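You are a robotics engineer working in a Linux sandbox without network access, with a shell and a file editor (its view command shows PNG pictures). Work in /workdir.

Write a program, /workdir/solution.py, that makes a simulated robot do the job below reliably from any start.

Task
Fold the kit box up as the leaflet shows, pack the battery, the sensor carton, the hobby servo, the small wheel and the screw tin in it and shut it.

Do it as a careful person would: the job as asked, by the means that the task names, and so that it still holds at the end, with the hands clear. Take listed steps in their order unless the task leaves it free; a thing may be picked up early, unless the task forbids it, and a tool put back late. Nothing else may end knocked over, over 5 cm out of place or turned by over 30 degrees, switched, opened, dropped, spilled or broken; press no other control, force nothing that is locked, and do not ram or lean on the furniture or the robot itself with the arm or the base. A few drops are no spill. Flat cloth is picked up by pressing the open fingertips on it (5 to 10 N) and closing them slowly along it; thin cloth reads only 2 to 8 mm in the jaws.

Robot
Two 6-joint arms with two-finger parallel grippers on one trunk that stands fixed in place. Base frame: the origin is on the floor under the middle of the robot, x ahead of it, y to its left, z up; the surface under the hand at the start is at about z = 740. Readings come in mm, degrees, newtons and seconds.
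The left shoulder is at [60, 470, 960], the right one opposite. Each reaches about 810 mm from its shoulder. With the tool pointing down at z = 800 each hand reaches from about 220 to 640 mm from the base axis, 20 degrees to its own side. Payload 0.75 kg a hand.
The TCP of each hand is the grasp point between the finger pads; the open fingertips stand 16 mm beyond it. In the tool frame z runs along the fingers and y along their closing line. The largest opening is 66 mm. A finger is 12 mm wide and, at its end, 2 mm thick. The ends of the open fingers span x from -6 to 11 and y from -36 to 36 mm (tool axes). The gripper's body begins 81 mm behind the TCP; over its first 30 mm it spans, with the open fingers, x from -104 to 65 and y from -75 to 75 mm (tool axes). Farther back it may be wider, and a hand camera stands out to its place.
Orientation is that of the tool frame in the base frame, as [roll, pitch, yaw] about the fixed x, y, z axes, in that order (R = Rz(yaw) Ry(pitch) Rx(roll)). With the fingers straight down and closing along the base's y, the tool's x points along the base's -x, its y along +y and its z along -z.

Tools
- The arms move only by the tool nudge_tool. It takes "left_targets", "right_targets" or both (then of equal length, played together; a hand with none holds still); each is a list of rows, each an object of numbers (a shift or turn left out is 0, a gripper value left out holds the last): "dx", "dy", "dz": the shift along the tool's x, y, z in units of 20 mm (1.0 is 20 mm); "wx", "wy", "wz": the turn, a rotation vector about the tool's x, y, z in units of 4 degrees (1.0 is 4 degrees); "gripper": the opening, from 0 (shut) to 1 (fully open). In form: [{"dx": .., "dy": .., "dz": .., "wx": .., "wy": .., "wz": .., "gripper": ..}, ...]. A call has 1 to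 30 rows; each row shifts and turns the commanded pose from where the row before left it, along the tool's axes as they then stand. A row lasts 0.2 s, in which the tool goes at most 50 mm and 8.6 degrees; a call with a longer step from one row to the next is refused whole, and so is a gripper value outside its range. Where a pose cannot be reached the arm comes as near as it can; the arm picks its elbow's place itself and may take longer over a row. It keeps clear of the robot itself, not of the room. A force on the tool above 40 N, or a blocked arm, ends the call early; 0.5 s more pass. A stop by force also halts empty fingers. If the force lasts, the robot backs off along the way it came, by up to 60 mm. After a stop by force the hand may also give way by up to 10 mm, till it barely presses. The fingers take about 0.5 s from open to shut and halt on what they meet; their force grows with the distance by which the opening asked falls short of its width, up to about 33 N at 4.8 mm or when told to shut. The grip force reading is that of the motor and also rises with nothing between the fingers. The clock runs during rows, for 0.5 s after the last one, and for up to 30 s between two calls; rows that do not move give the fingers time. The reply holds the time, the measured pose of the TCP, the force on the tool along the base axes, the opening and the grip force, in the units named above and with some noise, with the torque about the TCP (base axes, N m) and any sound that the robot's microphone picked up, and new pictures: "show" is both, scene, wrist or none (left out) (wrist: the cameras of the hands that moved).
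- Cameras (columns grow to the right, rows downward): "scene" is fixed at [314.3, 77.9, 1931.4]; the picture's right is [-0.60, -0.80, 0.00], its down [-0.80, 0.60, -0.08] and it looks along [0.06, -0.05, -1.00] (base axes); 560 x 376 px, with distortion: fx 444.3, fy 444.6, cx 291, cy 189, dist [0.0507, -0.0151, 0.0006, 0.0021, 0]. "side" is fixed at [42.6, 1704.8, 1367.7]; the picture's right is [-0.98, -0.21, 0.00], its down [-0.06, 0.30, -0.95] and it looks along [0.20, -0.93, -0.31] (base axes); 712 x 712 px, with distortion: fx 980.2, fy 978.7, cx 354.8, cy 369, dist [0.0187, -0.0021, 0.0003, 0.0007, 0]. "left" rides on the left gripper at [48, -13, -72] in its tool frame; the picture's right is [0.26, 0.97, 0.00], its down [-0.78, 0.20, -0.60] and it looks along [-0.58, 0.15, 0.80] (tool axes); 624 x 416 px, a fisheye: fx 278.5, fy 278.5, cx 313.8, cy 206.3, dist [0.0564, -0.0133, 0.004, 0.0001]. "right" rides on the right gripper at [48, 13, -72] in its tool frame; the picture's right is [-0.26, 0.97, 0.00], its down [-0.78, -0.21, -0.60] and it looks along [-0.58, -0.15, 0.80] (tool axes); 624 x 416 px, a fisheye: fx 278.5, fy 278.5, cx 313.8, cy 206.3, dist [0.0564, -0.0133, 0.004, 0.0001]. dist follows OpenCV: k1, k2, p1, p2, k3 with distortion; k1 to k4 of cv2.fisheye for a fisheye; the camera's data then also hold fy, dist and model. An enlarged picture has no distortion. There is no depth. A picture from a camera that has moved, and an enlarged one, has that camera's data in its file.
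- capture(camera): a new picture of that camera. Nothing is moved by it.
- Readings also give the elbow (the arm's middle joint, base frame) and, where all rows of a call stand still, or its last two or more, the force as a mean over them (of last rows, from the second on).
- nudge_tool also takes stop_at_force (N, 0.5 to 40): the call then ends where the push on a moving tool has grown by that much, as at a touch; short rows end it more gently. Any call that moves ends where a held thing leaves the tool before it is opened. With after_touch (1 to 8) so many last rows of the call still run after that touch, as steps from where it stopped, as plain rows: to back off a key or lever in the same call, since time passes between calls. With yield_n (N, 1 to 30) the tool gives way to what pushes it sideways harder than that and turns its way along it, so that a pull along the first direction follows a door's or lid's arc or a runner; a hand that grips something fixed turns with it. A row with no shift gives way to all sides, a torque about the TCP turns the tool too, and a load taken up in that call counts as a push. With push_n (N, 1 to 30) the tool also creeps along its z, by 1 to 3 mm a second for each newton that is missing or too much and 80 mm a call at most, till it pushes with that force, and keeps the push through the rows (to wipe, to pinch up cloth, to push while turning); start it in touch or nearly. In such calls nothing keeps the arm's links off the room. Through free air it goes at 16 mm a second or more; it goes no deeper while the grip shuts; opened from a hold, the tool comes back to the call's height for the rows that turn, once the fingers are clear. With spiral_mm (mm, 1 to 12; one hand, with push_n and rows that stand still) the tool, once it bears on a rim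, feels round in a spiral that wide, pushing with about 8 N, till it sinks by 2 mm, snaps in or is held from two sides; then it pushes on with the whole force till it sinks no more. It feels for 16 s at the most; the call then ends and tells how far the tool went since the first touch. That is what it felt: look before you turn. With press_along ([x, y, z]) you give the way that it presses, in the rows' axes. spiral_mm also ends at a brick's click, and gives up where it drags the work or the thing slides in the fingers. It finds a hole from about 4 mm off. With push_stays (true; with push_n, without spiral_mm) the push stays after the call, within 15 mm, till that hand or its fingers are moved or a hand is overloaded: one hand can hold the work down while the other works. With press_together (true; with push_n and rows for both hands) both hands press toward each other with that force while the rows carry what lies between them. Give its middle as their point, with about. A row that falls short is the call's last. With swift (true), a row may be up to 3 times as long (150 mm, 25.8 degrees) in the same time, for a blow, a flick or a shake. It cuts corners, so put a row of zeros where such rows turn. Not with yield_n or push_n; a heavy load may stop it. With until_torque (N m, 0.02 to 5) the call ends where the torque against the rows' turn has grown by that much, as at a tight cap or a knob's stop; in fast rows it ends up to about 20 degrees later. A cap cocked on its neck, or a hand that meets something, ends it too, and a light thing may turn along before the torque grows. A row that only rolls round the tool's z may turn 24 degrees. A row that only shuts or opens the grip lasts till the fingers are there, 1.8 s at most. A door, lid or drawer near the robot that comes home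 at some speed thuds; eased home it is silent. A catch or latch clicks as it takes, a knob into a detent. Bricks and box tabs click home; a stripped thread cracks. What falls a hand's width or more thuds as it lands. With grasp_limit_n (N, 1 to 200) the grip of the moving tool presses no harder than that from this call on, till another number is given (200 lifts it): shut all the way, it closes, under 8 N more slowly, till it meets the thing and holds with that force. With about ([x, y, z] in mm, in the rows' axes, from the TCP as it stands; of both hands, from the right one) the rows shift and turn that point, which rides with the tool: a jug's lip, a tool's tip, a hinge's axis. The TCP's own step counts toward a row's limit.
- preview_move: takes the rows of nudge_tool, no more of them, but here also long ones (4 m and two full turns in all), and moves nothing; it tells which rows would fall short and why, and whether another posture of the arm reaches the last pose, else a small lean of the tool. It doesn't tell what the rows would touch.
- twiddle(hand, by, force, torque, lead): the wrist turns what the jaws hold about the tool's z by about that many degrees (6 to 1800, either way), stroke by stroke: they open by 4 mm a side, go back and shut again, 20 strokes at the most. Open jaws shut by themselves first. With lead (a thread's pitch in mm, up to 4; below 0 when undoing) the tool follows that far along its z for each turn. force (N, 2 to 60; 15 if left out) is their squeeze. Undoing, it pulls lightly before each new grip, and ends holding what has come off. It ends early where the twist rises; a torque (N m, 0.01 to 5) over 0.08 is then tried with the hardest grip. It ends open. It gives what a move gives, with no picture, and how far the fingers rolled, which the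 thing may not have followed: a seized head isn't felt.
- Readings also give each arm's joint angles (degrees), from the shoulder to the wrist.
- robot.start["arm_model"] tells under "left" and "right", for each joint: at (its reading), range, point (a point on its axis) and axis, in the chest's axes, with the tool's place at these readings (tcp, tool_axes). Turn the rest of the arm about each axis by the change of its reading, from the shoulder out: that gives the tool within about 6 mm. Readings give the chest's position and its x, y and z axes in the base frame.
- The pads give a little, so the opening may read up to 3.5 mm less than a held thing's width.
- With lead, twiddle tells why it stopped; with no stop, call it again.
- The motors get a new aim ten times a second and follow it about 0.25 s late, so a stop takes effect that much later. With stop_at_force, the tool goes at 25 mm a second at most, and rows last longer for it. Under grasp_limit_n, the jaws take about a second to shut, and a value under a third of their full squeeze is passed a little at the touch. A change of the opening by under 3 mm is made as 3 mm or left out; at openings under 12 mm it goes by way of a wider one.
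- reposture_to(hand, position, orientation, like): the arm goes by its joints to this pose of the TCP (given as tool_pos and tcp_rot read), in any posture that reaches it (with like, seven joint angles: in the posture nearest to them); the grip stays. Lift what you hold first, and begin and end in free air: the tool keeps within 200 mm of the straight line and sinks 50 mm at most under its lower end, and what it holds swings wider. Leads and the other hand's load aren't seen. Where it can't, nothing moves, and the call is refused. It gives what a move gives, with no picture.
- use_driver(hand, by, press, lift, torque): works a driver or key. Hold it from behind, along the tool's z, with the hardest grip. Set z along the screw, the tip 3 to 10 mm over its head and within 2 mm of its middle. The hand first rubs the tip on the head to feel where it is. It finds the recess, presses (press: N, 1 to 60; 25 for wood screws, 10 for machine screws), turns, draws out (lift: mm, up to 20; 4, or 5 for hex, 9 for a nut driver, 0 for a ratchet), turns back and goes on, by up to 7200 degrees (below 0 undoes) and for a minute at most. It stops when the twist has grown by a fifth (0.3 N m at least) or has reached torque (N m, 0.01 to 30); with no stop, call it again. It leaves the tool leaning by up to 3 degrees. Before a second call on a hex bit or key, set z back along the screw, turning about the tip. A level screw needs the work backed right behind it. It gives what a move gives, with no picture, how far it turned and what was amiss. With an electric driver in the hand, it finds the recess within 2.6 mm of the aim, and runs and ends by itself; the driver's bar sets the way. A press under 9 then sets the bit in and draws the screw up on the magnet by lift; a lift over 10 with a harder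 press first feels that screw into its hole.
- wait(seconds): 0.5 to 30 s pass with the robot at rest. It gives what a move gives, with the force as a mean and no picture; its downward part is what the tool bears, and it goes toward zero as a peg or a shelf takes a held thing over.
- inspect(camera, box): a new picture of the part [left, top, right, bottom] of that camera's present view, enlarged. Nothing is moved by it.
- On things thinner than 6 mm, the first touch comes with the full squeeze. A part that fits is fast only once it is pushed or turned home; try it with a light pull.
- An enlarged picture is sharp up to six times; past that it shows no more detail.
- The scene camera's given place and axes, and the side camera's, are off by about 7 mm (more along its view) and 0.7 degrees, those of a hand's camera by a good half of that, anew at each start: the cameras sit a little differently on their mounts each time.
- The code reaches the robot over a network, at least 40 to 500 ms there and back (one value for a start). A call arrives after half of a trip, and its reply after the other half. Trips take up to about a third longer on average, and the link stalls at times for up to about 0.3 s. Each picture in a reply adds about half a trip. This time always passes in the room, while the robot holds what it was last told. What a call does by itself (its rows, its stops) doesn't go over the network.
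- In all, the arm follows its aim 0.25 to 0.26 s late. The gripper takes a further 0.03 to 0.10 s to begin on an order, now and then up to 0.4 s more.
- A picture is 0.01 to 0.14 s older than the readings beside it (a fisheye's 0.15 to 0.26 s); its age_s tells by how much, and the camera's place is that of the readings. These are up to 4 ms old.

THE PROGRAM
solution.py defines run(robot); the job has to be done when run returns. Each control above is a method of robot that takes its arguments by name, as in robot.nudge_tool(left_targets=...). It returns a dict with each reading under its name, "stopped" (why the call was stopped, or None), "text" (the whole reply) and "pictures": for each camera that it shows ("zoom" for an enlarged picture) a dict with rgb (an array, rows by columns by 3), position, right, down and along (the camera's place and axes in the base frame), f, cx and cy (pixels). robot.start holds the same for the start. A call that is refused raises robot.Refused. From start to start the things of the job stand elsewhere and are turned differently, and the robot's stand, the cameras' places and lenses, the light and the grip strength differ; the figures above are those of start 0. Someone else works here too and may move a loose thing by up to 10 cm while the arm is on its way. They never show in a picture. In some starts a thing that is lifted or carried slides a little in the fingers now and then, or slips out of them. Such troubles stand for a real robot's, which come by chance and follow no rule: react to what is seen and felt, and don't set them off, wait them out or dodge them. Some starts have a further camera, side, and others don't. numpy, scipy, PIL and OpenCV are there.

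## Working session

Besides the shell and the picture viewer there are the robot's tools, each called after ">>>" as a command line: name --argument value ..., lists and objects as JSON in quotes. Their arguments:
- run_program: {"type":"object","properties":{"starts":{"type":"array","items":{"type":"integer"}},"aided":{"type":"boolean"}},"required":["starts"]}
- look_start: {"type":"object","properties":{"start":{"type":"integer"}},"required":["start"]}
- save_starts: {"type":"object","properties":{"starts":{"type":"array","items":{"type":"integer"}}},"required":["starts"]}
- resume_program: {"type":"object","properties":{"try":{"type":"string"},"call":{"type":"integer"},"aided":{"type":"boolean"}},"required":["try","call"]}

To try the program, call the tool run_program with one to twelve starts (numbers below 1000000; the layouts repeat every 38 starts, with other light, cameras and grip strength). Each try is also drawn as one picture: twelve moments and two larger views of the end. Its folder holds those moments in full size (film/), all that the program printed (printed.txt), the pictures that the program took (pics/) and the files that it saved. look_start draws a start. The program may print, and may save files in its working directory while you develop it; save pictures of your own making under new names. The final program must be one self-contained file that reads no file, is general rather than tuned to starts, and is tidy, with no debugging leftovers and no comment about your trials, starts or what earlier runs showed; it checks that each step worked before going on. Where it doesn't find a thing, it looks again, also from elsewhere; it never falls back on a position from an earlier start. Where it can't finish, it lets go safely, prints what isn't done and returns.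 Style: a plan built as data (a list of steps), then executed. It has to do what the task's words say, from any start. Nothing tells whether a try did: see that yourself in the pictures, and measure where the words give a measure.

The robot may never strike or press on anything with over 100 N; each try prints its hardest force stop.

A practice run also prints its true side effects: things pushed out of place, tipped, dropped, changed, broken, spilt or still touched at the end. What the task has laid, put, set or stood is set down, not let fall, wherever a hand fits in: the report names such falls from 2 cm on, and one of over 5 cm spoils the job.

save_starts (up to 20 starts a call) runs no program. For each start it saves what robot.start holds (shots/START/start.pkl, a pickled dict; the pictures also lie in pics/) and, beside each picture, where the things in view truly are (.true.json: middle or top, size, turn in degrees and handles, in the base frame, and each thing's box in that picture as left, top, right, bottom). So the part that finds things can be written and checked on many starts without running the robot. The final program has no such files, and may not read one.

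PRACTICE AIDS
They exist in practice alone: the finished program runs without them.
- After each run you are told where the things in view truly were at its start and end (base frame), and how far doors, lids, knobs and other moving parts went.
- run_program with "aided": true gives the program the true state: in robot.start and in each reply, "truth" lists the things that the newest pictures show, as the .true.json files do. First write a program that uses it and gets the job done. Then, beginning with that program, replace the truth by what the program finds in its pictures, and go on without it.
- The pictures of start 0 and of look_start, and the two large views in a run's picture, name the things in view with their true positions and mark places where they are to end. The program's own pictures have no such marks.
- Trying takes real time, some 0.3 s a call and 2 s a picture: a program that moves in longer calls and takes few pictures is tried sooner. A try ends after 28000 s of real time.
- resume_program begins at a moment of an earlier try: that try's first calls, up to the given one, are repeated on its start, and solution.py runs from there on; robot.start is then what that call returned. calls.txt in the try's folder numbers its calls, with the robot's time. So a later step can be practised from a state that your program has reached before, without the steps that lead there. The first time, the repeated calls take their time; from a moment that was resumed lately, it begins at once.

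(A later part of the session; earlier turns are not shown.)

```bash
cd /workdir; cat src/h_job.py
```

```text
# ---------------------------------------------------------------- the job

NEAR, MIDDLE, FAR = 1, 0, -1
FRONT, BACK = -1, 1
CROSSING = HIGH + 38                           # clears the walls even with a thing that has slid in the fingers
WORK_ROOM = mirrored([(60, -228), (162, -140), (162, 200), (138, 315), (75, 382)])


def distance_to(points, hull):
    """How far points lie outside the convex hull of other points, seen from above."""
    hull = cv2.convexHull(np.float32(hull)[:, :2].copy())
    return -np.array([cv2.pointPolygonTest(hull, (float(p[0]), float(p[1])), True) for p in points])


def footprint(box):
    return box.point(np.vstack(box.outlines()))


def between(box, at, n):
    """The box at n + 1 even steps from where it is to another place."""
    way = np.r_[at[:2] - box.at[:2], wrap(at[2] - box.at[2])]
    return [box.moved(box.at + t * way) for t in np.linspace(0, 1, n + 1)]


class Job:
    """The steps. Each begins by looking at how things stand, so that it can be done again after a mishap."""

    def __init__(self, robot):
        self.hands = Hands(robot)
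        self.items = {item.name: item for item in make_items()}
        self.box = Box(0, 0, 0)
        self.holds = {}                        # where a hand is pinning the box down
        self.scene = None                      # the scene camera's corrected place and axes
        self.lookout = None                    # the hand that stands in for the scene camera if that shows nothing
        self.seen = {'table': False, 'yellow': False}      # which cells of TOP have shown these colours
        self.stand = None                      # the corners of the leaflet's stand
        self.furniture = []
        self.near = 1                          # the sign of the box's x on the robot's side
        self.front, self.rear = self.hands.arms
        self.edge = -np.inf                    # the x of the table's edge
        self.window = {}                       # the range of x in which each side of the box can be worked on

    # -- moving and looking

    def move(self, arm, ways, height=None, **options):
        """Plays ways with one hand, braced by the other if that holds the box; with a height, travels there first."""
        ways = ways if isinstance(ways, list) else [ways]
        self.holds.pop(arm, None)
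        if height is not None:
            if not arm.fits(arm.route(ways[0], height) + ways[1:]):
                ways = [arm.eased(way) for way in ways]
            ways = arm.route(ways[0], height) + ways[1:]
        options.setdefault('brace', next(iter(self.holds), None) if any(w.push[:2].any() for w in ways) else None)
        self.hands.move({arm: ways}, **options)

    def view(self, arm, way=None, height=110):
        """A picture from a hand's camera, taken at a way."""
        if way is None:
            reply = self.hands.call('capture', camera=arm.name)
        else:
            self.move(arm, arm.eased(Way(way.p, way.R, OPENING, dwell=1)), height, show='wrist')
            reply = self.hands.reply
        return View(reply['pictures'][arm.name]).ride_on(arm, self.edge, self.stand)

    def vantage(self, y, z=130, tilt=20, aside=None):
        """A way from which a hand at one end of the box looks along it; or across it, from so far toward the robot."""
        end = (0, np.sign(y))
        return Way(self.box.point(self.near * (aside or 0), y, z),
                   lean(self.box, end, tilt, end if aside is None else (self.near, 0)))

    def look(self, arm, *ways, creases=(), folds=None, height=110):
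        """Finds the box and the angles of some creases anew; folds: the ways in which these may stand."""
        views = [self.view(arm, way, height) for way in ways or [None]]
        box, share, score = locate(self.box, views, creases, folds)
        if share < .6 or score < 18:
            views.append(self.view(arm, Way(arm.goal[0] + vec(-35, 0, 50), arm.goal[1]), height))
            box, share, score = locate(self.box, views, creases, folds)
        if share < .5:
            raise Failed('the box is not where it was')
        if score < 10:
            raise Failed('a panel cannot be made out')
        self.box.at, self.box.fold = box.at, box.fold

    def overview(self):
        """Takes both hands aside for a picture from the scene camera, or from a hand that is then held high."""
        self.holds.clear()
        for arm in self.hands.arms:
            self.hands.swing(arm, vec(150, arm.side * 230, 1030), aim(-Z, -Y * arm.side), arm.home)
        if self.lookout:
            return self.view(self.lookout, Way(vec(270, self.lookout.side * 60, 1120), aim(-Z, -X)))
        view = View(self.hands.call('capture', camera='scene')['pictures']['scene'])
        view.p, view.R = self.scene or (view.p, view.R)
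        return view

    def hold(self, arm, at, R, force=22):
        """Pins the box down at a point with the shut fingertips."""
        if self.holds.get(arm) == at:
            return
        p, beside = self.box.point(at), arm in self.holds and abs(self.holds[arm][1] - at[1]) < 30
        R = arm.eased(Way(p, arm.eased(Way(p + Z * 60, R)).R)).R
        self.move(arm, [touching(p + Z * (18 if beside else 60), R), touching(p + Z * 6, R, step=25),
                        touching(p, R, force, step=1.5)], 20 if beside else 100, grasp_limit_n=200)
        if abs(arm.tip()[2] - arm.goal[0][2]) > 7:
            raise Failed('the %s hand did not land on the box' % arm.name)
        self.holds[arm] = at

    def hold_floor(self, arm, y, x=0, force=22):
        end = FRONT if arm is self.front else BACK
        self.hold(arm, (x, y, CARD), lean(self.box, (0, end), 26 if y > END else 20, (0, -end)), force)

    def let_go(self):
        """Opens what is gripped and lifts both hands clear."""
        self.holds.clear()
        for arm in (self.rear, self.front):
            for _ in range(2):
                p, R = arm.pose()
                grip = min(OPENING, arm.width + 14) if arm.width > 1.5 else 0
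                try:
                    if p[2] < TABLE + 140:
                        self.move(arm, [Way(p + Z, R, grip, step=.5, dwell=2), Way(p + Z * 30, R, step=8),
                                        arm.eased(Way(vec(*p[:2], TABLE + 150), R))])
                    break
                except Failed:
                    continue

    def find_again(self):
        """Looks for the box with the scene camera; a hand's camera chooses between that place and the last one."""
        if self.scene is None:
            return
        moved = self.box.moved(self.box.at)
        find_box(self.overview(), moved, moved.at[2] + np.arange(-40, 41, 2.), 150)
        if np.linalg.norm(moved.at - self.box.at) > 14:
            views = [self.view(self.front, self.vantage(-150, 220))]
            self.box.at = max((locate(box, views) for box in (self.box, moved)), key=lambda found: found[1])[0].at

    # -- finding things

    def survey(self):
        """Finds the blank, calibrates both arms against it, and finds the things."""
        for arm in self.hands.arms:
            arm.forget()
        for self.lookout in (None, *self.hands.arms):
            scene = self.overview()
            if find_box(scene, self.box, np.arange(0, 360, 2.)) > .45:
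                break
        else:
            raise Failed('the blank is not in sight')
        self.calibrate()
        if self.lookout:
            scene.place()
        fit_view(scene, self.box, (8, 5, 3, 2), (8, .8))
        self.scene = scene.p, scene.R
        self.near = 1 if cosd(self.box.at[2]) < 0 else -1
        self.front, self.rear = self.hands.arms[::self.near]
        self.search(list(self.items.values()), scene)
        self.lay_out()

    def lay_out(self):
        """Notes the furniture, and where a hand fits between the box and the robot's body or the stand."""
        table = self.seen['table']
        self.furniture = [solid(c) for c in (self.stand, find_bin(self.seen['yellow'] & ~table)) if c is not None]
        for arm in self.hands.arms:
            arm.furniture = [BODY] + self.furniture
        self.edge = TOP[0][0] + 10 * (np.flatnonzero(table[:55].sum(1) < 16).max(initial=0) + 1)
        stand = np.inf if self.stand is None else self.stand[:, 0].min()
        for which, body, apart in ((NEAR, 388, 135), (MIDDLE, 355, 135), (FAR, 345, 166)):
            least = max(body, self.edge + 56)
            self.window[which] = least, max(least + 22, min(410, stand - apart))

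    def calibrate(self):
        hands, box, sights = self.hands, self.box, []
        middle = vec(385, np.clip(box.point(0, 83, 0)[1], -40, 40), TABLE)
        for arm in hands.arms:
            hands.swing(arm, vec(330, arm.side * 250, 960), aim(-Z, -X), arm.home)
        for x, y, z, turn, ahead, aside in ((-10, 130, 190, -20, 0, 0), (30, 150, 110, -80, -10, 0),
                                            (-40, 190, 70, -80, 0, -15), (-60, 170, 90, -20, 15, -10),
                                            (20, 170, 70, 40, -15, 5), (-20, 150, 90, 80, 0, 5)):
            hands.move({arm: Way(middle + vec(x, arm.side * y, z),
                                 aim(vec(sind(ahead), arm.side * sind(aside), -1), rot(Z * arm.side * turn) @ -X),
                                 OPENING, dwell=1) for arm in hands.arms}, show='wrist')
            first = not sights
            for arm in hands.arms:
                view = View(hands.reply['pictures'][arm.name]).ride_on(arm)
                if first:
                    arm.mount = fit_mount([view])
                tried = []
                for shift in ((0, 0), (25, 0), (-25, 0), (0, 25), (0, -25))[:5 if first else 1]:
                    view.place()
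                    view.p = view.p + (*shift, 0)
                    tried.append(fit_view(view, box, (30, 20, 12, 6, 3, 2), (15, 4)))
                sights.append(max(tried, key=lambda sight: sight.count))
            if first:
                calibrate(box, sights)
        for arm in hands.arms:
            arm.mount = fit_mount([sight.view for sight in sights if sight.view.arm is arm])
        seen = [sight for sight in sights if sight.count >= 35]
        if len(seen) < len(sights) - 2 or calibrate(box, seen) > 1.8:
            raise Failed('the pictures of the blank do not agree')

    def search(self, items, scene):
        """Looks for things all over the table: with the scene camera, then with the hands' from several places."""
        def scour(view):
            for item in items:
                at, score = item.find(view, *TOP)
                if score > max(item.score, item.sure):
                    item.at, item.score = at, score
            plan = Plan(view, *TOP, 10., 0)
            self.seen = {colour: cells | (plan.maps[colour] > .6) for colour, cells in self.seen.items()}
            if self.stand is None:
                self.stand = find_stand(view)

        for item in items:
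            item.score = 0.
        scour(scene)
        for x, y, turn in ((300, 380, 0), (330, 300, 60), (400, 420, -50), (400, 200, 0)):
            ways = {arm: Way(vec(x, arm.side * y, 990), aim(-Z, rot(Z * arm.side * turn) @ -X), OPENING, dwell=1)
                    for arm in self.hands.arms}
            self.hands.move({arm: arm.route(way, 150) for arm, way in ways.items()}, show='wrist')
            for arm in self.hands.arms:
                scour(View(self.hands.reply['pictures'][arm.name]).ride_on(arm))
            if all(item.score for item in items):
                return

    def nearest(self, p):
        return self.hands.left if p[1] > 0 else self.hands.right

    def facing(self, arm, item, height, turn):
        """A way from which a hand looks at a thing: over it, or as much nearer the shoulder as is needed."""
        inward = arm.inward(item.at)
        R = aim(-Z, rot(Z * turn) @ inward)
        for back in range(0, 400, 20):
            p = vec(*item.at[:2], TABLE + height) + inward * back
            if arm.span(p) < 545 and room(self.furniture, p, R, OPENING) > 2 * BERTH:
                break
        return Way(p, R)

    def in_box(self, item):
        return bool(np.all(np.abs(self.box.local(item.grip_point())[:2]) < SIDE - 12))

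    def sighted(self, item, view):
        """Looks in a picture for a thing, around where it was; if that was near the box, also on its floor and lid."""
        card = [p for p in self.box.point(lattice((0,), (0, 130, 260), (0,))) if np.hypot(*(p - item.at)[:2]) < 170]
        for look, middle, reach in [(item, item.at, 160)] + [(item.on_card, p, 85) for p in card]:
            at, score = look.find(view, middle[:2] - reach, middle[:2] + reach)
            if score > max(.6, look.sure):
                item.at = at
                return True
        return False

    def spot(self, item):
        """Looks closely at where a thing was, and all over the table if it is not there."""
        for _ in range(2):
            if item.at is not None:
                arm = self.nearest(item.at)
                for height, turn in ((110, 0), (190, 60)):
                    if self.sighted(item, self.view(arm, self.facing(arm, item, height, turn))):
                        return
            self.search([item], self.overview())
        raise Failed('the %s is not in sight' % item.name)

    # -- handling things

    def others(self, item):
        return [other for other in self.items.values() if other is not item and other.at is not None]

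    def around(self, item):
        """The other things and the box's standing panels, as solids."""
        panels = [self.box.point(outline) for outline in self.box.outlines() if outline[:, 2].max() > 12]
        return ([solid(other.top()) for other in self.others(item)]
                + [solid(np.vstack([panel + d for d in np.r_[np.eye(3), -np.eye(3)] * CARD])) for panel in panels])

    def free_places(self, item, arm, keep_out, margin):
        """Bare places in the open for a thing, within easy reach and outside some outlines; the nearest first."""
        bare = cv2.erode(np.uint8(self.seen['table']), np.ones((2 * int((item.radius + 10) / 10) + 1,) * 2, np.uint8))
        places = np.argwhere(bare) * 10. + TOP[0]
        places = np.c_[places, np.full(len(places), TABLE)]
        places = places[(np.abs(arm.span(places) - 380) < 170) & (places[:, 1] * arm.side > 0)]
        ring = np.array([rot(Z * a) @ vec(120, 0, 112) for a in range(0, 360, 8)])
        places = places[gap(arm.furniture, places[:, None] + ring).min(1) > BERTH + 8]
        for outline, apart in [(other.top(), 26) for other in self.others(item)] + [(o, margin) for o in keep_out]:
            places = places[distance_to(places, outline) > item.radius + apart]
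        if not len(places):
            raise Failed('there is no room for the ' + item.name)
        return places[np.linalg.norm(places[:, :2] - item.at[:2], axis=1).argsort()]

    def stays(self, item, arm, way):
        """Looks at a thing from close above it; returns whether it lies about as it was last seen."""
< truncated lines 290-508 >
...s(cut, *size, angle, most - 3 * bool(press), press, drag)
            self.move(arm, bend, 70)
            for _ in range(4):
                short = most - cut.bent(arm)
                if short < 1.5 or np.hypot(*cut.finger(arm, 1)) < size[0] - 26:
                    break
                last = bend[-1]
                last.p, last.step, last.dwell = last.p + cut.v(*polar(min(short, 8) * .66, most + 90)), 2, 3
                self.move(arm, last)
            self.hands.call('wait', seconds=6)
            self.move(arm, back)
            box.fold.update({name: KEEPS * most, **{ear: -40 for ear in ears}})
        raise Failed('the crease does not keep its fold')

    def fold_side(self, which):
        s = which * self.near
        self.box.loose = [('side', s)]
        self.slide(50, which, -50)
        self.fold_panel(self.front, (52, -32 * s), ('side', s), ((s * SIDE, -50), (s, 0), (0, -1)),
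                        (12, 12) if which == NEAR else (15, 18), (51.7, 186), 153, 8, 84,
                        (('front ear', s), ('back ear', s)))

    def fold_wing(self, which):
        s = which * self.near
        self.box.loose = [('wing', s)]
        self.slide(140, which, 282)
        self.fold_panel(self.rear, (164, -44 * s), ('wing', s), ((s * WING, 282), (s, 0), (0, 1)),
                        (12, 14) if which == NEAR else (4, 16), (44.4, 169), 160, 2, 94, drag=.45)

    def fold_flap(self):
        self.box.loose = ['flap']
        self.slide(140, MIDDLE, LID_END)
        self.fold_panel(self.rear, (162, 0), 'flap', ((0, LID_END), (0, 1), (self.near, 0)),
                        (0, 0), (43.4, 163), 112, 0, 52)

    def fold_ear(self, end, which):
        box, s = self.box, which * self.near
        name = ('front ear' if end == FRONT else 'back ear', s)
        arm, holder, pin = (self.front, self.rear, 60) if end == FRONT else (self.rear, self.front, -35)
        box.loose = [name]
        self.slide(50, which, end * 120)
        for _ in range(3):
            self.look(arm, self.vantage(end * 150), creases=(name, ('side', s)) if end == FRONT else (name,),
                      folds=[{name: a} for a in np.arange(-72, 116, 5.)], height=80)
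            if box.fold[name] > 80:
                return
            self.hold_floor(holder, pin)
            bend, back = ear_ways(box, s, end, box.fold[name])
            self.move(arm, bend, 80, step=20)
            self.hands.call('wait', seconds=5)
            self.move(arm, back, step=20)
            box.fold[name] = 87
        raise Failed('the ear does not stay in')

    def square_sides(self, y=-55, ears=(('front ear', 1), ('front ear', -1))):
        """Sets both sides upright, so that the inner wall will pass between them."""
        sides, height = (('side', 1), ('side', -1)), 75 if self.box.fold['front'] < 20 else 130
        for _ in range(3):
            self.look(self.front, self.vantage(-150), creases=(*sides, *ears), height=130)
            leaning = [s for _, s in sides if self.box.fold['side', s] < 87]
            if not leaning:
                return
            self.hold_floor(self.rear, y + 110)
            for s in leaning:
                self.move(self.front, square_ways(Cut(self.box, (s * SIDE, y), (s, 0), (0, -1), 15)), height, step=20)
                self.box.fold['side', s] = 90

    def front_cut(self, y=END):
        return Cut(self.box, (0, -y), (0, -1), (self.near, 0))

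    def gauge_front(self):
        """Measures the front wall's angle and the sum of the two creases above it."""
        self.box.loose = ['front']
        folds = [{'front': a, 'top': .2 * b + b * b / 800, 'inner': .8 * b - b * b / 800}
                 for a in (0, *range(10, 92, 5)) for b in (*range(0, 40, 4), *range(40, 181, 10))]
        self.look(self.front, self.vantage(-220), self.front_cut().over(10, 130, 70),
                  creases=('front', 'inner'), folds=folds, height=130)
        fold = self.box.fold
        return fold['front'], fold['top'] + fold['inner']

    def raise_front(self):
        for _ in range(6):
            front, over = self.gauge_front()
            if front > 30:
                return
            self.hold_floor(self.rear, 74)
            if over < 9:
                self.pinch(self.front, self.front_cut(ROLL), 50.1, max(0, over), 40)
                self.box.fold['inner'] = 14
            else:
                self.move(self.front, raise_ways(self.front_cut(), 50 * sind(over) + 109 * sind(front)), 60, step=20)
                self.box.fold.update(front=46, top=4, inner=15)
        raise Failed('the front wall does not stay up')

    def press_wall(self, y):
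        """The rear hand presses on the top of the double wall."""
        box, arm = self.box, self.rear
        p = box.point(self.near * 75, y, HIGH + 2)
        R = arm.eased(Way(p + Z * 25, lean(box, (0, 1), 22, (0, -1)))).R
        self.move(arm, [Way(p + Z * 25, R, 0), Way(p + Z * 8, R, step=8, dwell=1),
                        Way(p, R, push=box.R @ vec(0, -2, -14), step=1.5),
                        Way(p - Z, R, push=box.R @ vec(0, -3, -27), step=.5, dwell=5)], 80)
        self.move(arm, [Way(p + Z * 3, R, step=1), Way(p + Z * 25, R, step=10), Way(box.point(0, 100, 130), R)])

    def lock_front(self):
        """Rolls the inner wall over the ears, clamps it and works it down until its tabs click into the floor."""
        box, arm, clicks = self.box, self.front, self.hands.clicks
        if box.fold['top'] + box.fold['inner'] > 55:
            self.square_sides(-25, ())
        front, over = self.gauge_front()
        self.hold_floor(self.rear, 74)
        cut = Cut(box, (-self.near * 45, -END), (0, -1), (self.near, 0))
        box.fold.update(front=52, top=35, inner=65)
        roll = roll_ways(cut, front, over) if front < 80 else [cut.way(-3.3, z, 0, 0, grip=40) for z in (75, 16)]
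        self.move(arm, roll + [clamp_way(cut, -4, 16)], 130, step=15, grasp_limit_n=200)
        for tilt in (10, 16):
            if arm.width > 11.5:
                z = arm.tip()[2] - TABLE
                self.move(arm, [clamp_way(cut, tilt, z + 1, 4), clamp_way(cut, -4, z - 1)])
        for shift in (3, 0, 6):
            if self.hands.clicks < clicks + 2 and arm.width < 11.5:
                self.move(arm, clamp_way(cut, -4, arm.tip()[2] - TABLE), grasp_limit_n=13)
                self.press_wall(box.local(arm.tip())[1] + shift)
        p, R = arm.pose()
        self.move(arm, [Way(p, R, 45, dwell=2), Way(p + Z * 70, R)], step=15)
        if self.hands.clicks < clicks + 2 and front < 80:
            raise Failed('the tabs did not click')
        box.fold.update({'front': 90, 'top': 82, 'inner': 98, ('side', 1): 90, ('side', -1): 90,
                         ('front ear', 1): 90, ('front ear', -1): 90})
        box.loose = []
        self.look(arm, self.vantage(-150))

    def slot(self, item, arm):
        """Where a thing goes in the box, and the tool axes for setting it there."""
        away, left, across = item.slot
        camera = (0, -self.near * arm.side) if across else (self.near, 0)
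        return self.box.point(-self.near * away, 4.5 - self.near * left, CARD), lean(self.box, (0, 0), 0, camera)

    def pack(self, name):
        """One hand puts a thing in its place while the other watches the box."""
        item = self.items[name]
        if item.at is None:
            self.spot(item)
        for arm in self.hands.arms:
            if arm is not self.nearest(item.at) or arm in self.holds:
                self.look(arm, self.vantage(300 if arm is self.rear else -260, 150, 10))
        self.spot(item)
        if self.in_box(item):
            arm = self.nearest(item.at)
            astray = np.linalg.norm(item.at[:2] - self.slot(item, arm)[0][:2]) > 14
            if not astray or self.grip_axes(item, arm) is None:
                return
        arm, offset = self.grasp(item)
        watcher = self.rear if arm is self.front else self.front

        def slot_now():
            self.look(watcher)
            return self.slot(item, arm)

        self.carry(item, arm, offset, *self.slot(item, arm), slot_now)
        self.look(watcher)
        if not (self.sighted(item, self.view(arm, Way(*arm.goal), 95)) and self.in_box(item)):
            raise Failed('the %s does not show in the box' % name)

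    def gauge_lid(self):
        """Measures the back wall's and the lid's angles while no hand holds them."""
        folds = [{'back': a, 'lid': b} for a in range(0, 91, 5) for b in range(0, 91, 5) if b < 1.2 * a + 10]
        folds += [{'back': a * 2 / 3, 'lid': a / 3} for a in np.arange(1.5, 20, 1.5)]
        self.look(self.rear, self.vantage(200, 280, 0, 100), self.vantage(380, 190),
                  creases=('back', 'lid'), folds=folds, height=280)
        return self.box.fold['back'], self.box.fold['lid']

    def gauge_gap(self):
        """The front hand finds the box, then sees from low down how high the lit lid or flap begins over the wall."""
        self.box.loose = ['back']
        self.look(self.front, self.vantage(-130, 130, 27, 100), height=80)
        view = self.view(self.front, self.vantage(-190, 50, 30), 80)
        return bright_from(view, self.box), self.box.local(view.p)[1:]

    def loosen_lid(self):
        """Lifts the flat lid by its flap and puts it back, so that a finger will catch its edge."""
        grasp, lift, back = loosen_ways(self.box, self.near)
        self.move(self.rear, grasp, 80, grasp_limit_n=10)
        self.move(self.rear, lift)
        self.hands.call('wait', seconds=6)
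        self.move(self.rear, back)

    def lift_lid(self, rest):
        """Bends the back wall up and the lid over, so that they stay standing."""
        up, back = lift_ways(partial(lid_way, self.box, self.near), rest)
        self.move(self.rear, up, 110, step=20)
        self.hands.call('wait', seconds=6)
        self.move(self.rear, back, step=20)

    def lower_lid(self, rest):
        """The rear hand brings the back wall up and holds the lid half shut; returns the lid's angle."""
        box, front, rear = self.box, self.front, self.rear
        over, down = lower_ways(partial(lid_way, box, self.near), rest)
        self.move(rear, over, 250, step=20)
        if front in self.holds:
            p, R = front.pose()
            self.move(front, [Way(p + Z, R, step=.5), Way(p + box.R @ vec(0, -14, 6), R, step=6),
                              Way(box.point(0, -135, 85), R)], step=20)
        for _ in range(4):
            self.move(rear, down)
            box.fold.update(back=90, lid=64)
            lid = lid_angle(*self.gauge_gap(), box.fold['flap'])
            if 60 < lid < 67.5:
                return lid
            down.p = down.p + Z * np.clip(lid - 64, -8, 8)
        raise Failed('the lid is not where the hand should hold it')

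    def tuck(self, lid):
        """The front hand leads the flap behind the front wall while the rear one backs the back wall."""
        box, front, rear, cut = self.box, self.front, self.rear, self.front_cut(0)
        near, bend = tuck_ways(cut, box.fold['flap'], lid)
        self.move(front, near, step=15)
        self.move(front, bend, brace=rear)
        if front.tip()[2] - bend[-1].p[2] > 10:
            raise Failed('the flap does not go behind the front wall')
        self.hands.move({front: [press_way(cut, 83, 20, 3, step=6), press_way(cut, 86, 5, 3, step=8)],
                         rear: Way(*rear.pose(), push=cut.v(4, 0))})

    def press_lid(self):
        """Presses the lid home, no harder than it needs, and lets the creases settle."""
        box, front, rear, cut = self.box, self.front, self.rear, self.front_cut(0)
        for force in (5, 10, 15):
            way = press_way(cut, 91, force=force, step=4, dwell=2)
            self.move(front, way)
            if front.tip()[2] < way.p[2]:
                break
        self.hands.call('wait', seconds=8)
        q, S = rear.pose()
        self.move(rear, [Way(q + box.R @ vec(0, 4, 4), S, step=2), Way(q + box.R @ vec(0, 30, 60), S, step=15)])

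    def stand_lid(self, rest):
        """With the front wall held down, lifts the lid until it stays standing; returns its two angles."""
        self.hold(self.front, (0, -93, HIGH), lean(self.box, (0, -1), 35, (0, 1)), 24)
        for _ in range(4):
            if sum(rest) > 60:
                return rest
            if sum(rest) < 3:
                self.loosen_lid()
            else:
                self.lift_lid(rest)
            rest = self.gauge_lid()
        raise Failed('the lid does not stay up')

    def shut(self):
        """Brings the lid over, tucks the flap in behind the front wall and presses the lid home."""
        box = self.box
        box.loose = ['back']
        rest = self.gauge_lid()
        if sum(rest) < 110:
            self.look(self.front, self.vantage(-150))
            rest = self.stand_lid(rest)
        if sum(rest) < 160:
            self.tuck(self.lower_lid(rest))
        else:
            self.move(self.front, press_way(self.front_cut(0), 76), 130, step=20)
        self.press_lid()
        box.fold.update(back=90, lid=90)
        if self.gauge_gap()[0] > HIGH + 10 or sum(self.gauge_lid()) < 168:
            raise Failed('the lid does not stay down')


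PLAN = [('find the blank and the things', Job.survey),
        ('make room around the blank', Job.clear),
        ('fold up the far side', Job.fold_side, FAR),
        ('fold up the near side', Job.fold_side, NEAR),
        ('fold in the near front ear', Job.fold_ear, FRONT, NEAR),
        ('fold in the far front ear', Job.fold_ear, FRONT, FAR),
        ('set the sides upright', Job.square_sides),
        ('fold up the front wall', Job.raise_front),
        ('fold down the inner wall', Job.lock_front),
        ('fold in the far back ear', Job.fold_ear, BACK, FAR),
        ('fold in the near back ear', Job.fold_ear, BACK, NEAR),
        ('fold up the near wing', Job.fold_wing, NEAR),
        ('fold up the far wing', Job.fold_wing, FAR),
        ('fold up the flap', Job.fold_flap),
        ('slide the box between the hands', Job.slide, 10, MIDDLE, 0),
        *[('pack the ' + item.name, Job.pack, item.name) for item in make_items()],
        ('shut the lid', Job.shut)]
TRIES = 7


def attempt(job, label, step, *arguments):
    """Does one step; after a mishap, lets go, finds the box again and tries anew."""
    for tried in range(TRIES):
        try:
            if tried:
                job.find_again()
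            step(job, *arguments)
            job.box.loose = []
            return True
        except Exception as trouble:
            print('Trouble trying to %s: %s' % (label, trouble))
            job.let_go()
    return False


def run(robot):
    job = Job(robot)
    for done, step in enumerate(PLAN):
        if not attempt(job, *step):
            print('Not done: ' + '; '.join(label for label, *_ in PLAN[done:]))
            return
    job.let_go()
    print('The box is folded, packed and shut.')
```

```bash
cd /workdir; sed -n 286,512p src/h_job.py
```

```text
        return places[np.linalg.norm(places[:, :2] - item.at[:2], axis=1).argsort()]

    def stays(self, item, arm, way):
        """Looks at a thing from close above it; returns whether it lies about as it was last seen."""
        was = item.at
        if not self.sighted(item, self.view(arm, way, 65)):
            raise Failed('the %s is no longer where it was' % item.name)
        return np.linalg.norm((item.at - was)[:2]) < 14 and abs(wrap(item.at[2] - was[2], 180)) < 15

    def open_place(self, item, arm):
        """The place in the open to which a thing is best drawn."""
        p, outlines = item.top_point(), [other.top() for other in self.others(item)] + [footprint(self.box)]
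        outlines += [] if self.stand is None else [self.stand]

        def freedom(to):
            gaps = [distance_to(np.linspace(p, to, 8), outline) for outline in outlines]
            return min(min(0, d[1:].min() - min(d[0], item.radius + 5)) * 8 for d in gaps) - np.linalg.norm(to - p)

        places = self.free_places(item, arm, [footprint(self.box)], 45)[:300] + Z * THICK
        return max(places[np.linalg.norm(places - p, axis=1) > 25], key=freedom)

    def plan_rake(self, item, arm, to):
        """How far from its middle, and with which tool axes, the hand gets at a thing's top to draw it to a place."""
        inward, around, options = arm.inward(item.at), self.around(item), []
        for aside, tilt, swing, turn in lattice((0, item.width / 2 - 10), (-22, -12, 0, 12, 22, 31, 39),
                                                range(-30, 31, 15), range(-100, 101, 25)):
            toward, p = rot(Z * swing) @ inward, item.top_point() + aside * inward
            R = aim(-Z * cosd(tilt) - toward * sind(tilt), rot(Z * turn) @ toward)
            space = min(BERTH, room(arm.furniture, p, R, 0))
            if arm.easy(p, R) and space > 0 and room(around, p, R, 0) > 5:
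                awkward = aside + abs(tilt) + abs(swing) / 4 + abs(turn) / 8
                options.append((space - awkward / 20, space, aside * inward, R))
        for slack in (3, BERTH):
            for _, space, aside, R in sorted(options, key=lambda option: -option[0])[:60]:
                first, *ways = sum(rake_ways(item.top_point() + aside, to + aside, R), [])
                if (all(arm.easy(way.p, way.R) and room(around, way.p, way.R, 0) > 5 for way in [first] + ways)
                        and arm.fits(arm.route(first, 100) + ways, max(-2, space - slack))):
                    return aside, R
        raise Failed('the %s is out of reach' % item.name)

    def rake(self, item, arm):
        """Draws a thing that an upright hand cannot take into the open, with the fingertips on its top."""
        to = self.open_place(item, arm)
        aside, R = self.plan_rake(item, arm, to)
        if not self.stays(item, arm, rake_ways(item.top_point() + aside, to + aside, R)[0][0]):
            return
        aside, R = self.plan_rake(item, arm, to)
        p = item.top_point() + aside + 2 * Z
        self.move(arm, rake_ways(p, to + aside, R)[0], 65)
        for _ in range(4):
            if arm.force[2] < 13:
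                p = p - 1.5 * Z
                self.move(arm, touching(p, R, 9, dwell=1))
        if abs(arm.tip()[2] - arm.goal[0][2]) > 7:
            raise Failed('the fingertips did not land on the ' + item.name)
        self.move(arm, rake_ways(p, vec(*to[:2], min(to[2], p[2])) + aside, R)[1])
        item.at[:2] = to[:2]
        self.spot(item)

    def grip_axes(self, item, arm):
        """Tool axes for taking a thing from above, with as much room as may be; None if there is none."""
        p, inward, around = item.grip_point(), arm.inward(item.at), self.around(item)
        first, step = (rot(Z * item.at[2]) @ X, 180) if item.period else (inward, 30)
        options = [aim(-Z, rot(Z * turn) @ first) for turn in range(0, 360, step)]
        options = [(min(12, room(around, p, R, item.opening)), R) for R in options if R[:, 0] @ inward > -.88
                   and min(room(arm.furniture, p + Z * h, R, OPENING) for h in (0, 30, 60)) > BERTH]
        options = [(space + 4 * R[:, 0] @ inward, R) for space, R in options if space > 3]
        return max(options, key=lambda option: option[0])[1] if options and arm.span(p) < 590 else None

    def grasp(self, item):
        """Takes a thing that was just seen; returns the hand and the thing's middle on its underside in tool axes."""
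        for _ in range(7):
            arm, yaw = self.nearest(item.at), item.at[2]
            R = self.grip_axes(item, arm)
            if R is None:
                self.rake(item, arm)
            elif self.stays(item, arm, Way(vec(*item.at[:2], TABLE + 65), R)):
                break
        else:
            raise Failed('the hand does not get at the ' + item.name)
        R = rot(Z * wrap(item.at[2] - yaw, 180)) @ R
        p = item.grip_point()
        self.move(arm, [Way(p + Z * 30, R, item.opening), Way(p, R, step=8)], step=20)
        if arm.tip()[2] - p[2] > 6:
            raise Failed('the hand met something at the ' + item.name)
        self.move(arm, Way(p, R, 0, dwell=5), grasp_limit_n=25)
        if abs(arm.width + 1.5 - item.width) > 5:
            raise Failed('the %s is not properly in the fingers' % item.name)
        return arm, R.T @ (vec(*item.at[:2], TABLE) - p)

    def carry_ways(self, item, arm, p1, R1):
        """Ways that keep a gripped thing low, rise only to pass over the box, and go round the furniture."""
        p0, R0 = arm.pose()
        for corner in [p0] + [vec(min(p0[0], x), *p0[1:]) for x in self.box.at[0] + vec(70, 0)]:
            path = np.r_[np.linspace(p0, corner, 3)[:-1], np.linspace(corner, p1, 9)]
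            turns = np.r_[0, 0, np.linspace(0, arm.heading(p1, R1) - arm.heading(corner, R0), 9)]
            off_box = distance_to(path, footprint(self.box)) - item.radius
            path[:, 2] = TABLE + np.interp(off_box, (25, 90), (CROSSING, 45))
            ways = [Way(p0 + Z * 12, R0, step=6)] + [arm.eased(Way(p, rot(Z * a) @ R0)) for p, a in zip(path, turns)]
            apart = gap(self.furniture, path)
            if apart.min() >= min(apart[0] - 2, item.radius + BERTH) and arm.fits(ways, BERTH):
                break
        return ways

    def set_down(self, arm, p, R):
        """Lowers the hand in stages to a point, or until what it holds rests on something."""
        for ways in ([Way(p + Z * 34, R, step=12), Way(p + Z * 18, R, step=6)], [Way(p + Z * 8, R, step=5)],
                     [Way(p - Z, R, push=-3 * Z, step=3)]):
            self.move(arm, ways, laden=True)
            if arm.tip()[2] - ways[-1].p[2] > 5:
                return

    def carry(self, item, arm, offset, to, R, before_setting_down=None):
        """Carries a gripped thing to a place and sets it down there."""
        (p0, R0), p1 = arm.pose(), to - R @ offset
        ways = self.carry_ways(item, arm, p1, R)
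        try:
            self.move(arm, ways, step=25, laden=True)
            if before_setting_down:
                to, R = before_setting_down()
                p1 = to - R @ offset
            self.move(arm, arm.eased(Way(vec(*p1[:2], ways[-1].p[2]), R)), laden=True)
            self.set_down(arm, p1, R)
            if abs(arm.width + 1.5 - item.width) > 6:
                raise Failed('the %s slipped from the fingers' % item.name)
            if np.linalg.norm((arm.tip() - p1)[:2]) > 12 or arm.tip()[2] - p1[2] > THICK + 6:
                raise Failed('the %s does not go down to its place' % item.name)
        except Failed:
            item.at[:2] = arm.tip()[:2]
            self.hands.call('wait', seconds=2)                 # fingers that have lost the thing take time to shut
            if arm.width > item.width / 2:
                self.move(arm, arm.eased(Way(p0 + Z * 40, R0)), CROSSING, laden=True)
                self.set_down(arm, p0, R0)
                item.at[:2] = p0[:2]
            raise
        p = vec(*p1[:2], max(p1[2], arm.tip()[2] - 2))
        self.move(arm, [Way(p, R, min(OPENING, item.width + 10), dwell=3), Way(p + Z * 25, R, step=8),
                        arm.eased(Way(vec(*p[:2], TABLE + 95), R))], step=20)
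        item.at = vec(*to[:2], item.at[2] + rotvec(R @ R0.T)[2])

    # -- the steps

    def work_place(self, y, which):
        return vec(self.window[which][1] - 12, self.near * y, 90 + 90 * self.near)

    def clear(self):
        """Moves the things that lie where the blank and the fingers will pass."""
        sweep = between(self.box, self.work_place(50, FAR), 4)
        places = [self.box.moved(self.work_place(50, which)) for which in (FAR, NEAR)]
        keep_out = [np.vstack([footprint(box) for box in sweep]),
                    np.vstack([box.point(np.c_[WORK_ROOM, np.zeros(len(WORK_ROOM))]) for box in places])]

        def in_the_way(item):
            return any(distance_to([item.at], outline)[0] < item.radius + 4 for outline in keep_out)

        for item in self.items.values():
            if item.at is not None and in_the_way(item):
                self.spot(item)
                if in_the_way(item):
                    arm, offset = self.grasp(item)
                    self.carry(item, arm, offset, self.free_places(item, arm, keep_out, 20)[0], arm.goal[1])

    def slide(self, y, which, focus):
        """Drags the box square to the robot and its floor to this y, with room for a hand at one side of the focus."""
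        box, goal, (least, most) = self.box, self.work_place(y, which), self.window[which]

        def lies_well():
            return (least < box.point(0, focus, 0)[0] < most and abs(box.at[1] - goal[1]) < 20
                    and abs(wrap(goal[2] - box.at[2])) < 6)

        if lies_well():
            return
        for _ in range(5):
            self.look(self.rear, self.vantage(250, 150, 10))
            if lies_well():
                return
            self.holds.clear()
            self.hold_floor(self.front, -180 if box.fold['front'] < 20 else -35, force=10)
            self.hold(self.rear, (0, 285, CARD), lean(box, (0, 1), 8, (0, 1)), 10)
            rows = 2 + int(np.linalg.norm(vec(*(goal - box.at)[:2], 4 * wrap(goal[2] - box.at[2]))) / 9)
            sweep, paths = between(box, goal, rows), {}
            for arm in self.hands.arms:
                p, R = arm.goal
                P = [b.point(box.local(p)) for b in sweep]
                along = unit(P[-1] - P[0])
                force = 10.5 + 3.5 * along @ arm.inward(p)
                paths[arm] = [arm.eased(Way(a, b.R @ box.R.T @ R, push=force * (.45 * along - Z)))
                              for a, b in zip(P, sweep)]
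                paths[arm][-1].dwell = 2
                paths[arm].append(Way(P[-1], paths[arm][-1].R, push=-force * Z, dwell=1))
            box.at = goal.copy()
            self.hands.move(paths)
        raise Failed('the box does not follow the hands')

    def pinch(self, arm, cut, width, rest, turn):
        self.move(arm, pinch_ways(cut, width, rest, turn)[0], 60, step=15)
        u, z = cut.finger(arm, -1)
        if abs(z - CARD) > 7:
            raise Failed('the finger did not land beside the crease')
        self.move(arm, pinch_ways(cut, width, rest, turn, -u)[1], step=15, grasp_limit_n=12 if rest < 3 else 10)
        arm.nudge = arm.nudge + Z * (CARD - z)

    def fold_panel(self, arm, pin, name, crease, pitches, size, most, press, least, ears=(), drag=0.):
        """Starts a panel's crease by pinching, then bends it to most, until it stays at least at an angle."""
        box, pinched = self.box, False
        for _ in range(8):
            cut = Cut(box, *crease, pitches[0])
            ways = [cut.over(-55), cut.over(30)] if name != 'flap' else [cut.over(-20), self.vantage(420, 110)]
            splayed = ears if box.fold[name] > 50 else ()
            folds = [{name: a, **dict.fromkeys(splayed, b)}
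                     for a in np.arange(0, 125, 4.) for b in ((0, -14, -28, -42) if splayed else (0,))]
            self.look(arm, *ways, creases=(name, *splayed), folds=folds, height=80)
            angle = box.fold[name]
            if angle >= least:
                return
            self.hold_floor(self.front if arm is self.rear else self.rear, *pin)
            pinched = angle < (16 if pinched else 28)
            if pinched:
                self.pinch(arm, Cut(box, *crease, pitches[0]), size[0], max(0, angle), 32)
                box.fold[name] += 9
                continue
            cut = Cut(box, *crease, pitches[1])
            bend, back = bend_ways(cut, *size, angle, most - 3 * bool(press), press, drag)
            self.move(arm, bend, 70)
            for _ in range(4):
                short = most - cut.bent(arm)
                if short < 1.5 or np.hypot(*cut.finger(arm, 1)) < size[0] - 26:
```

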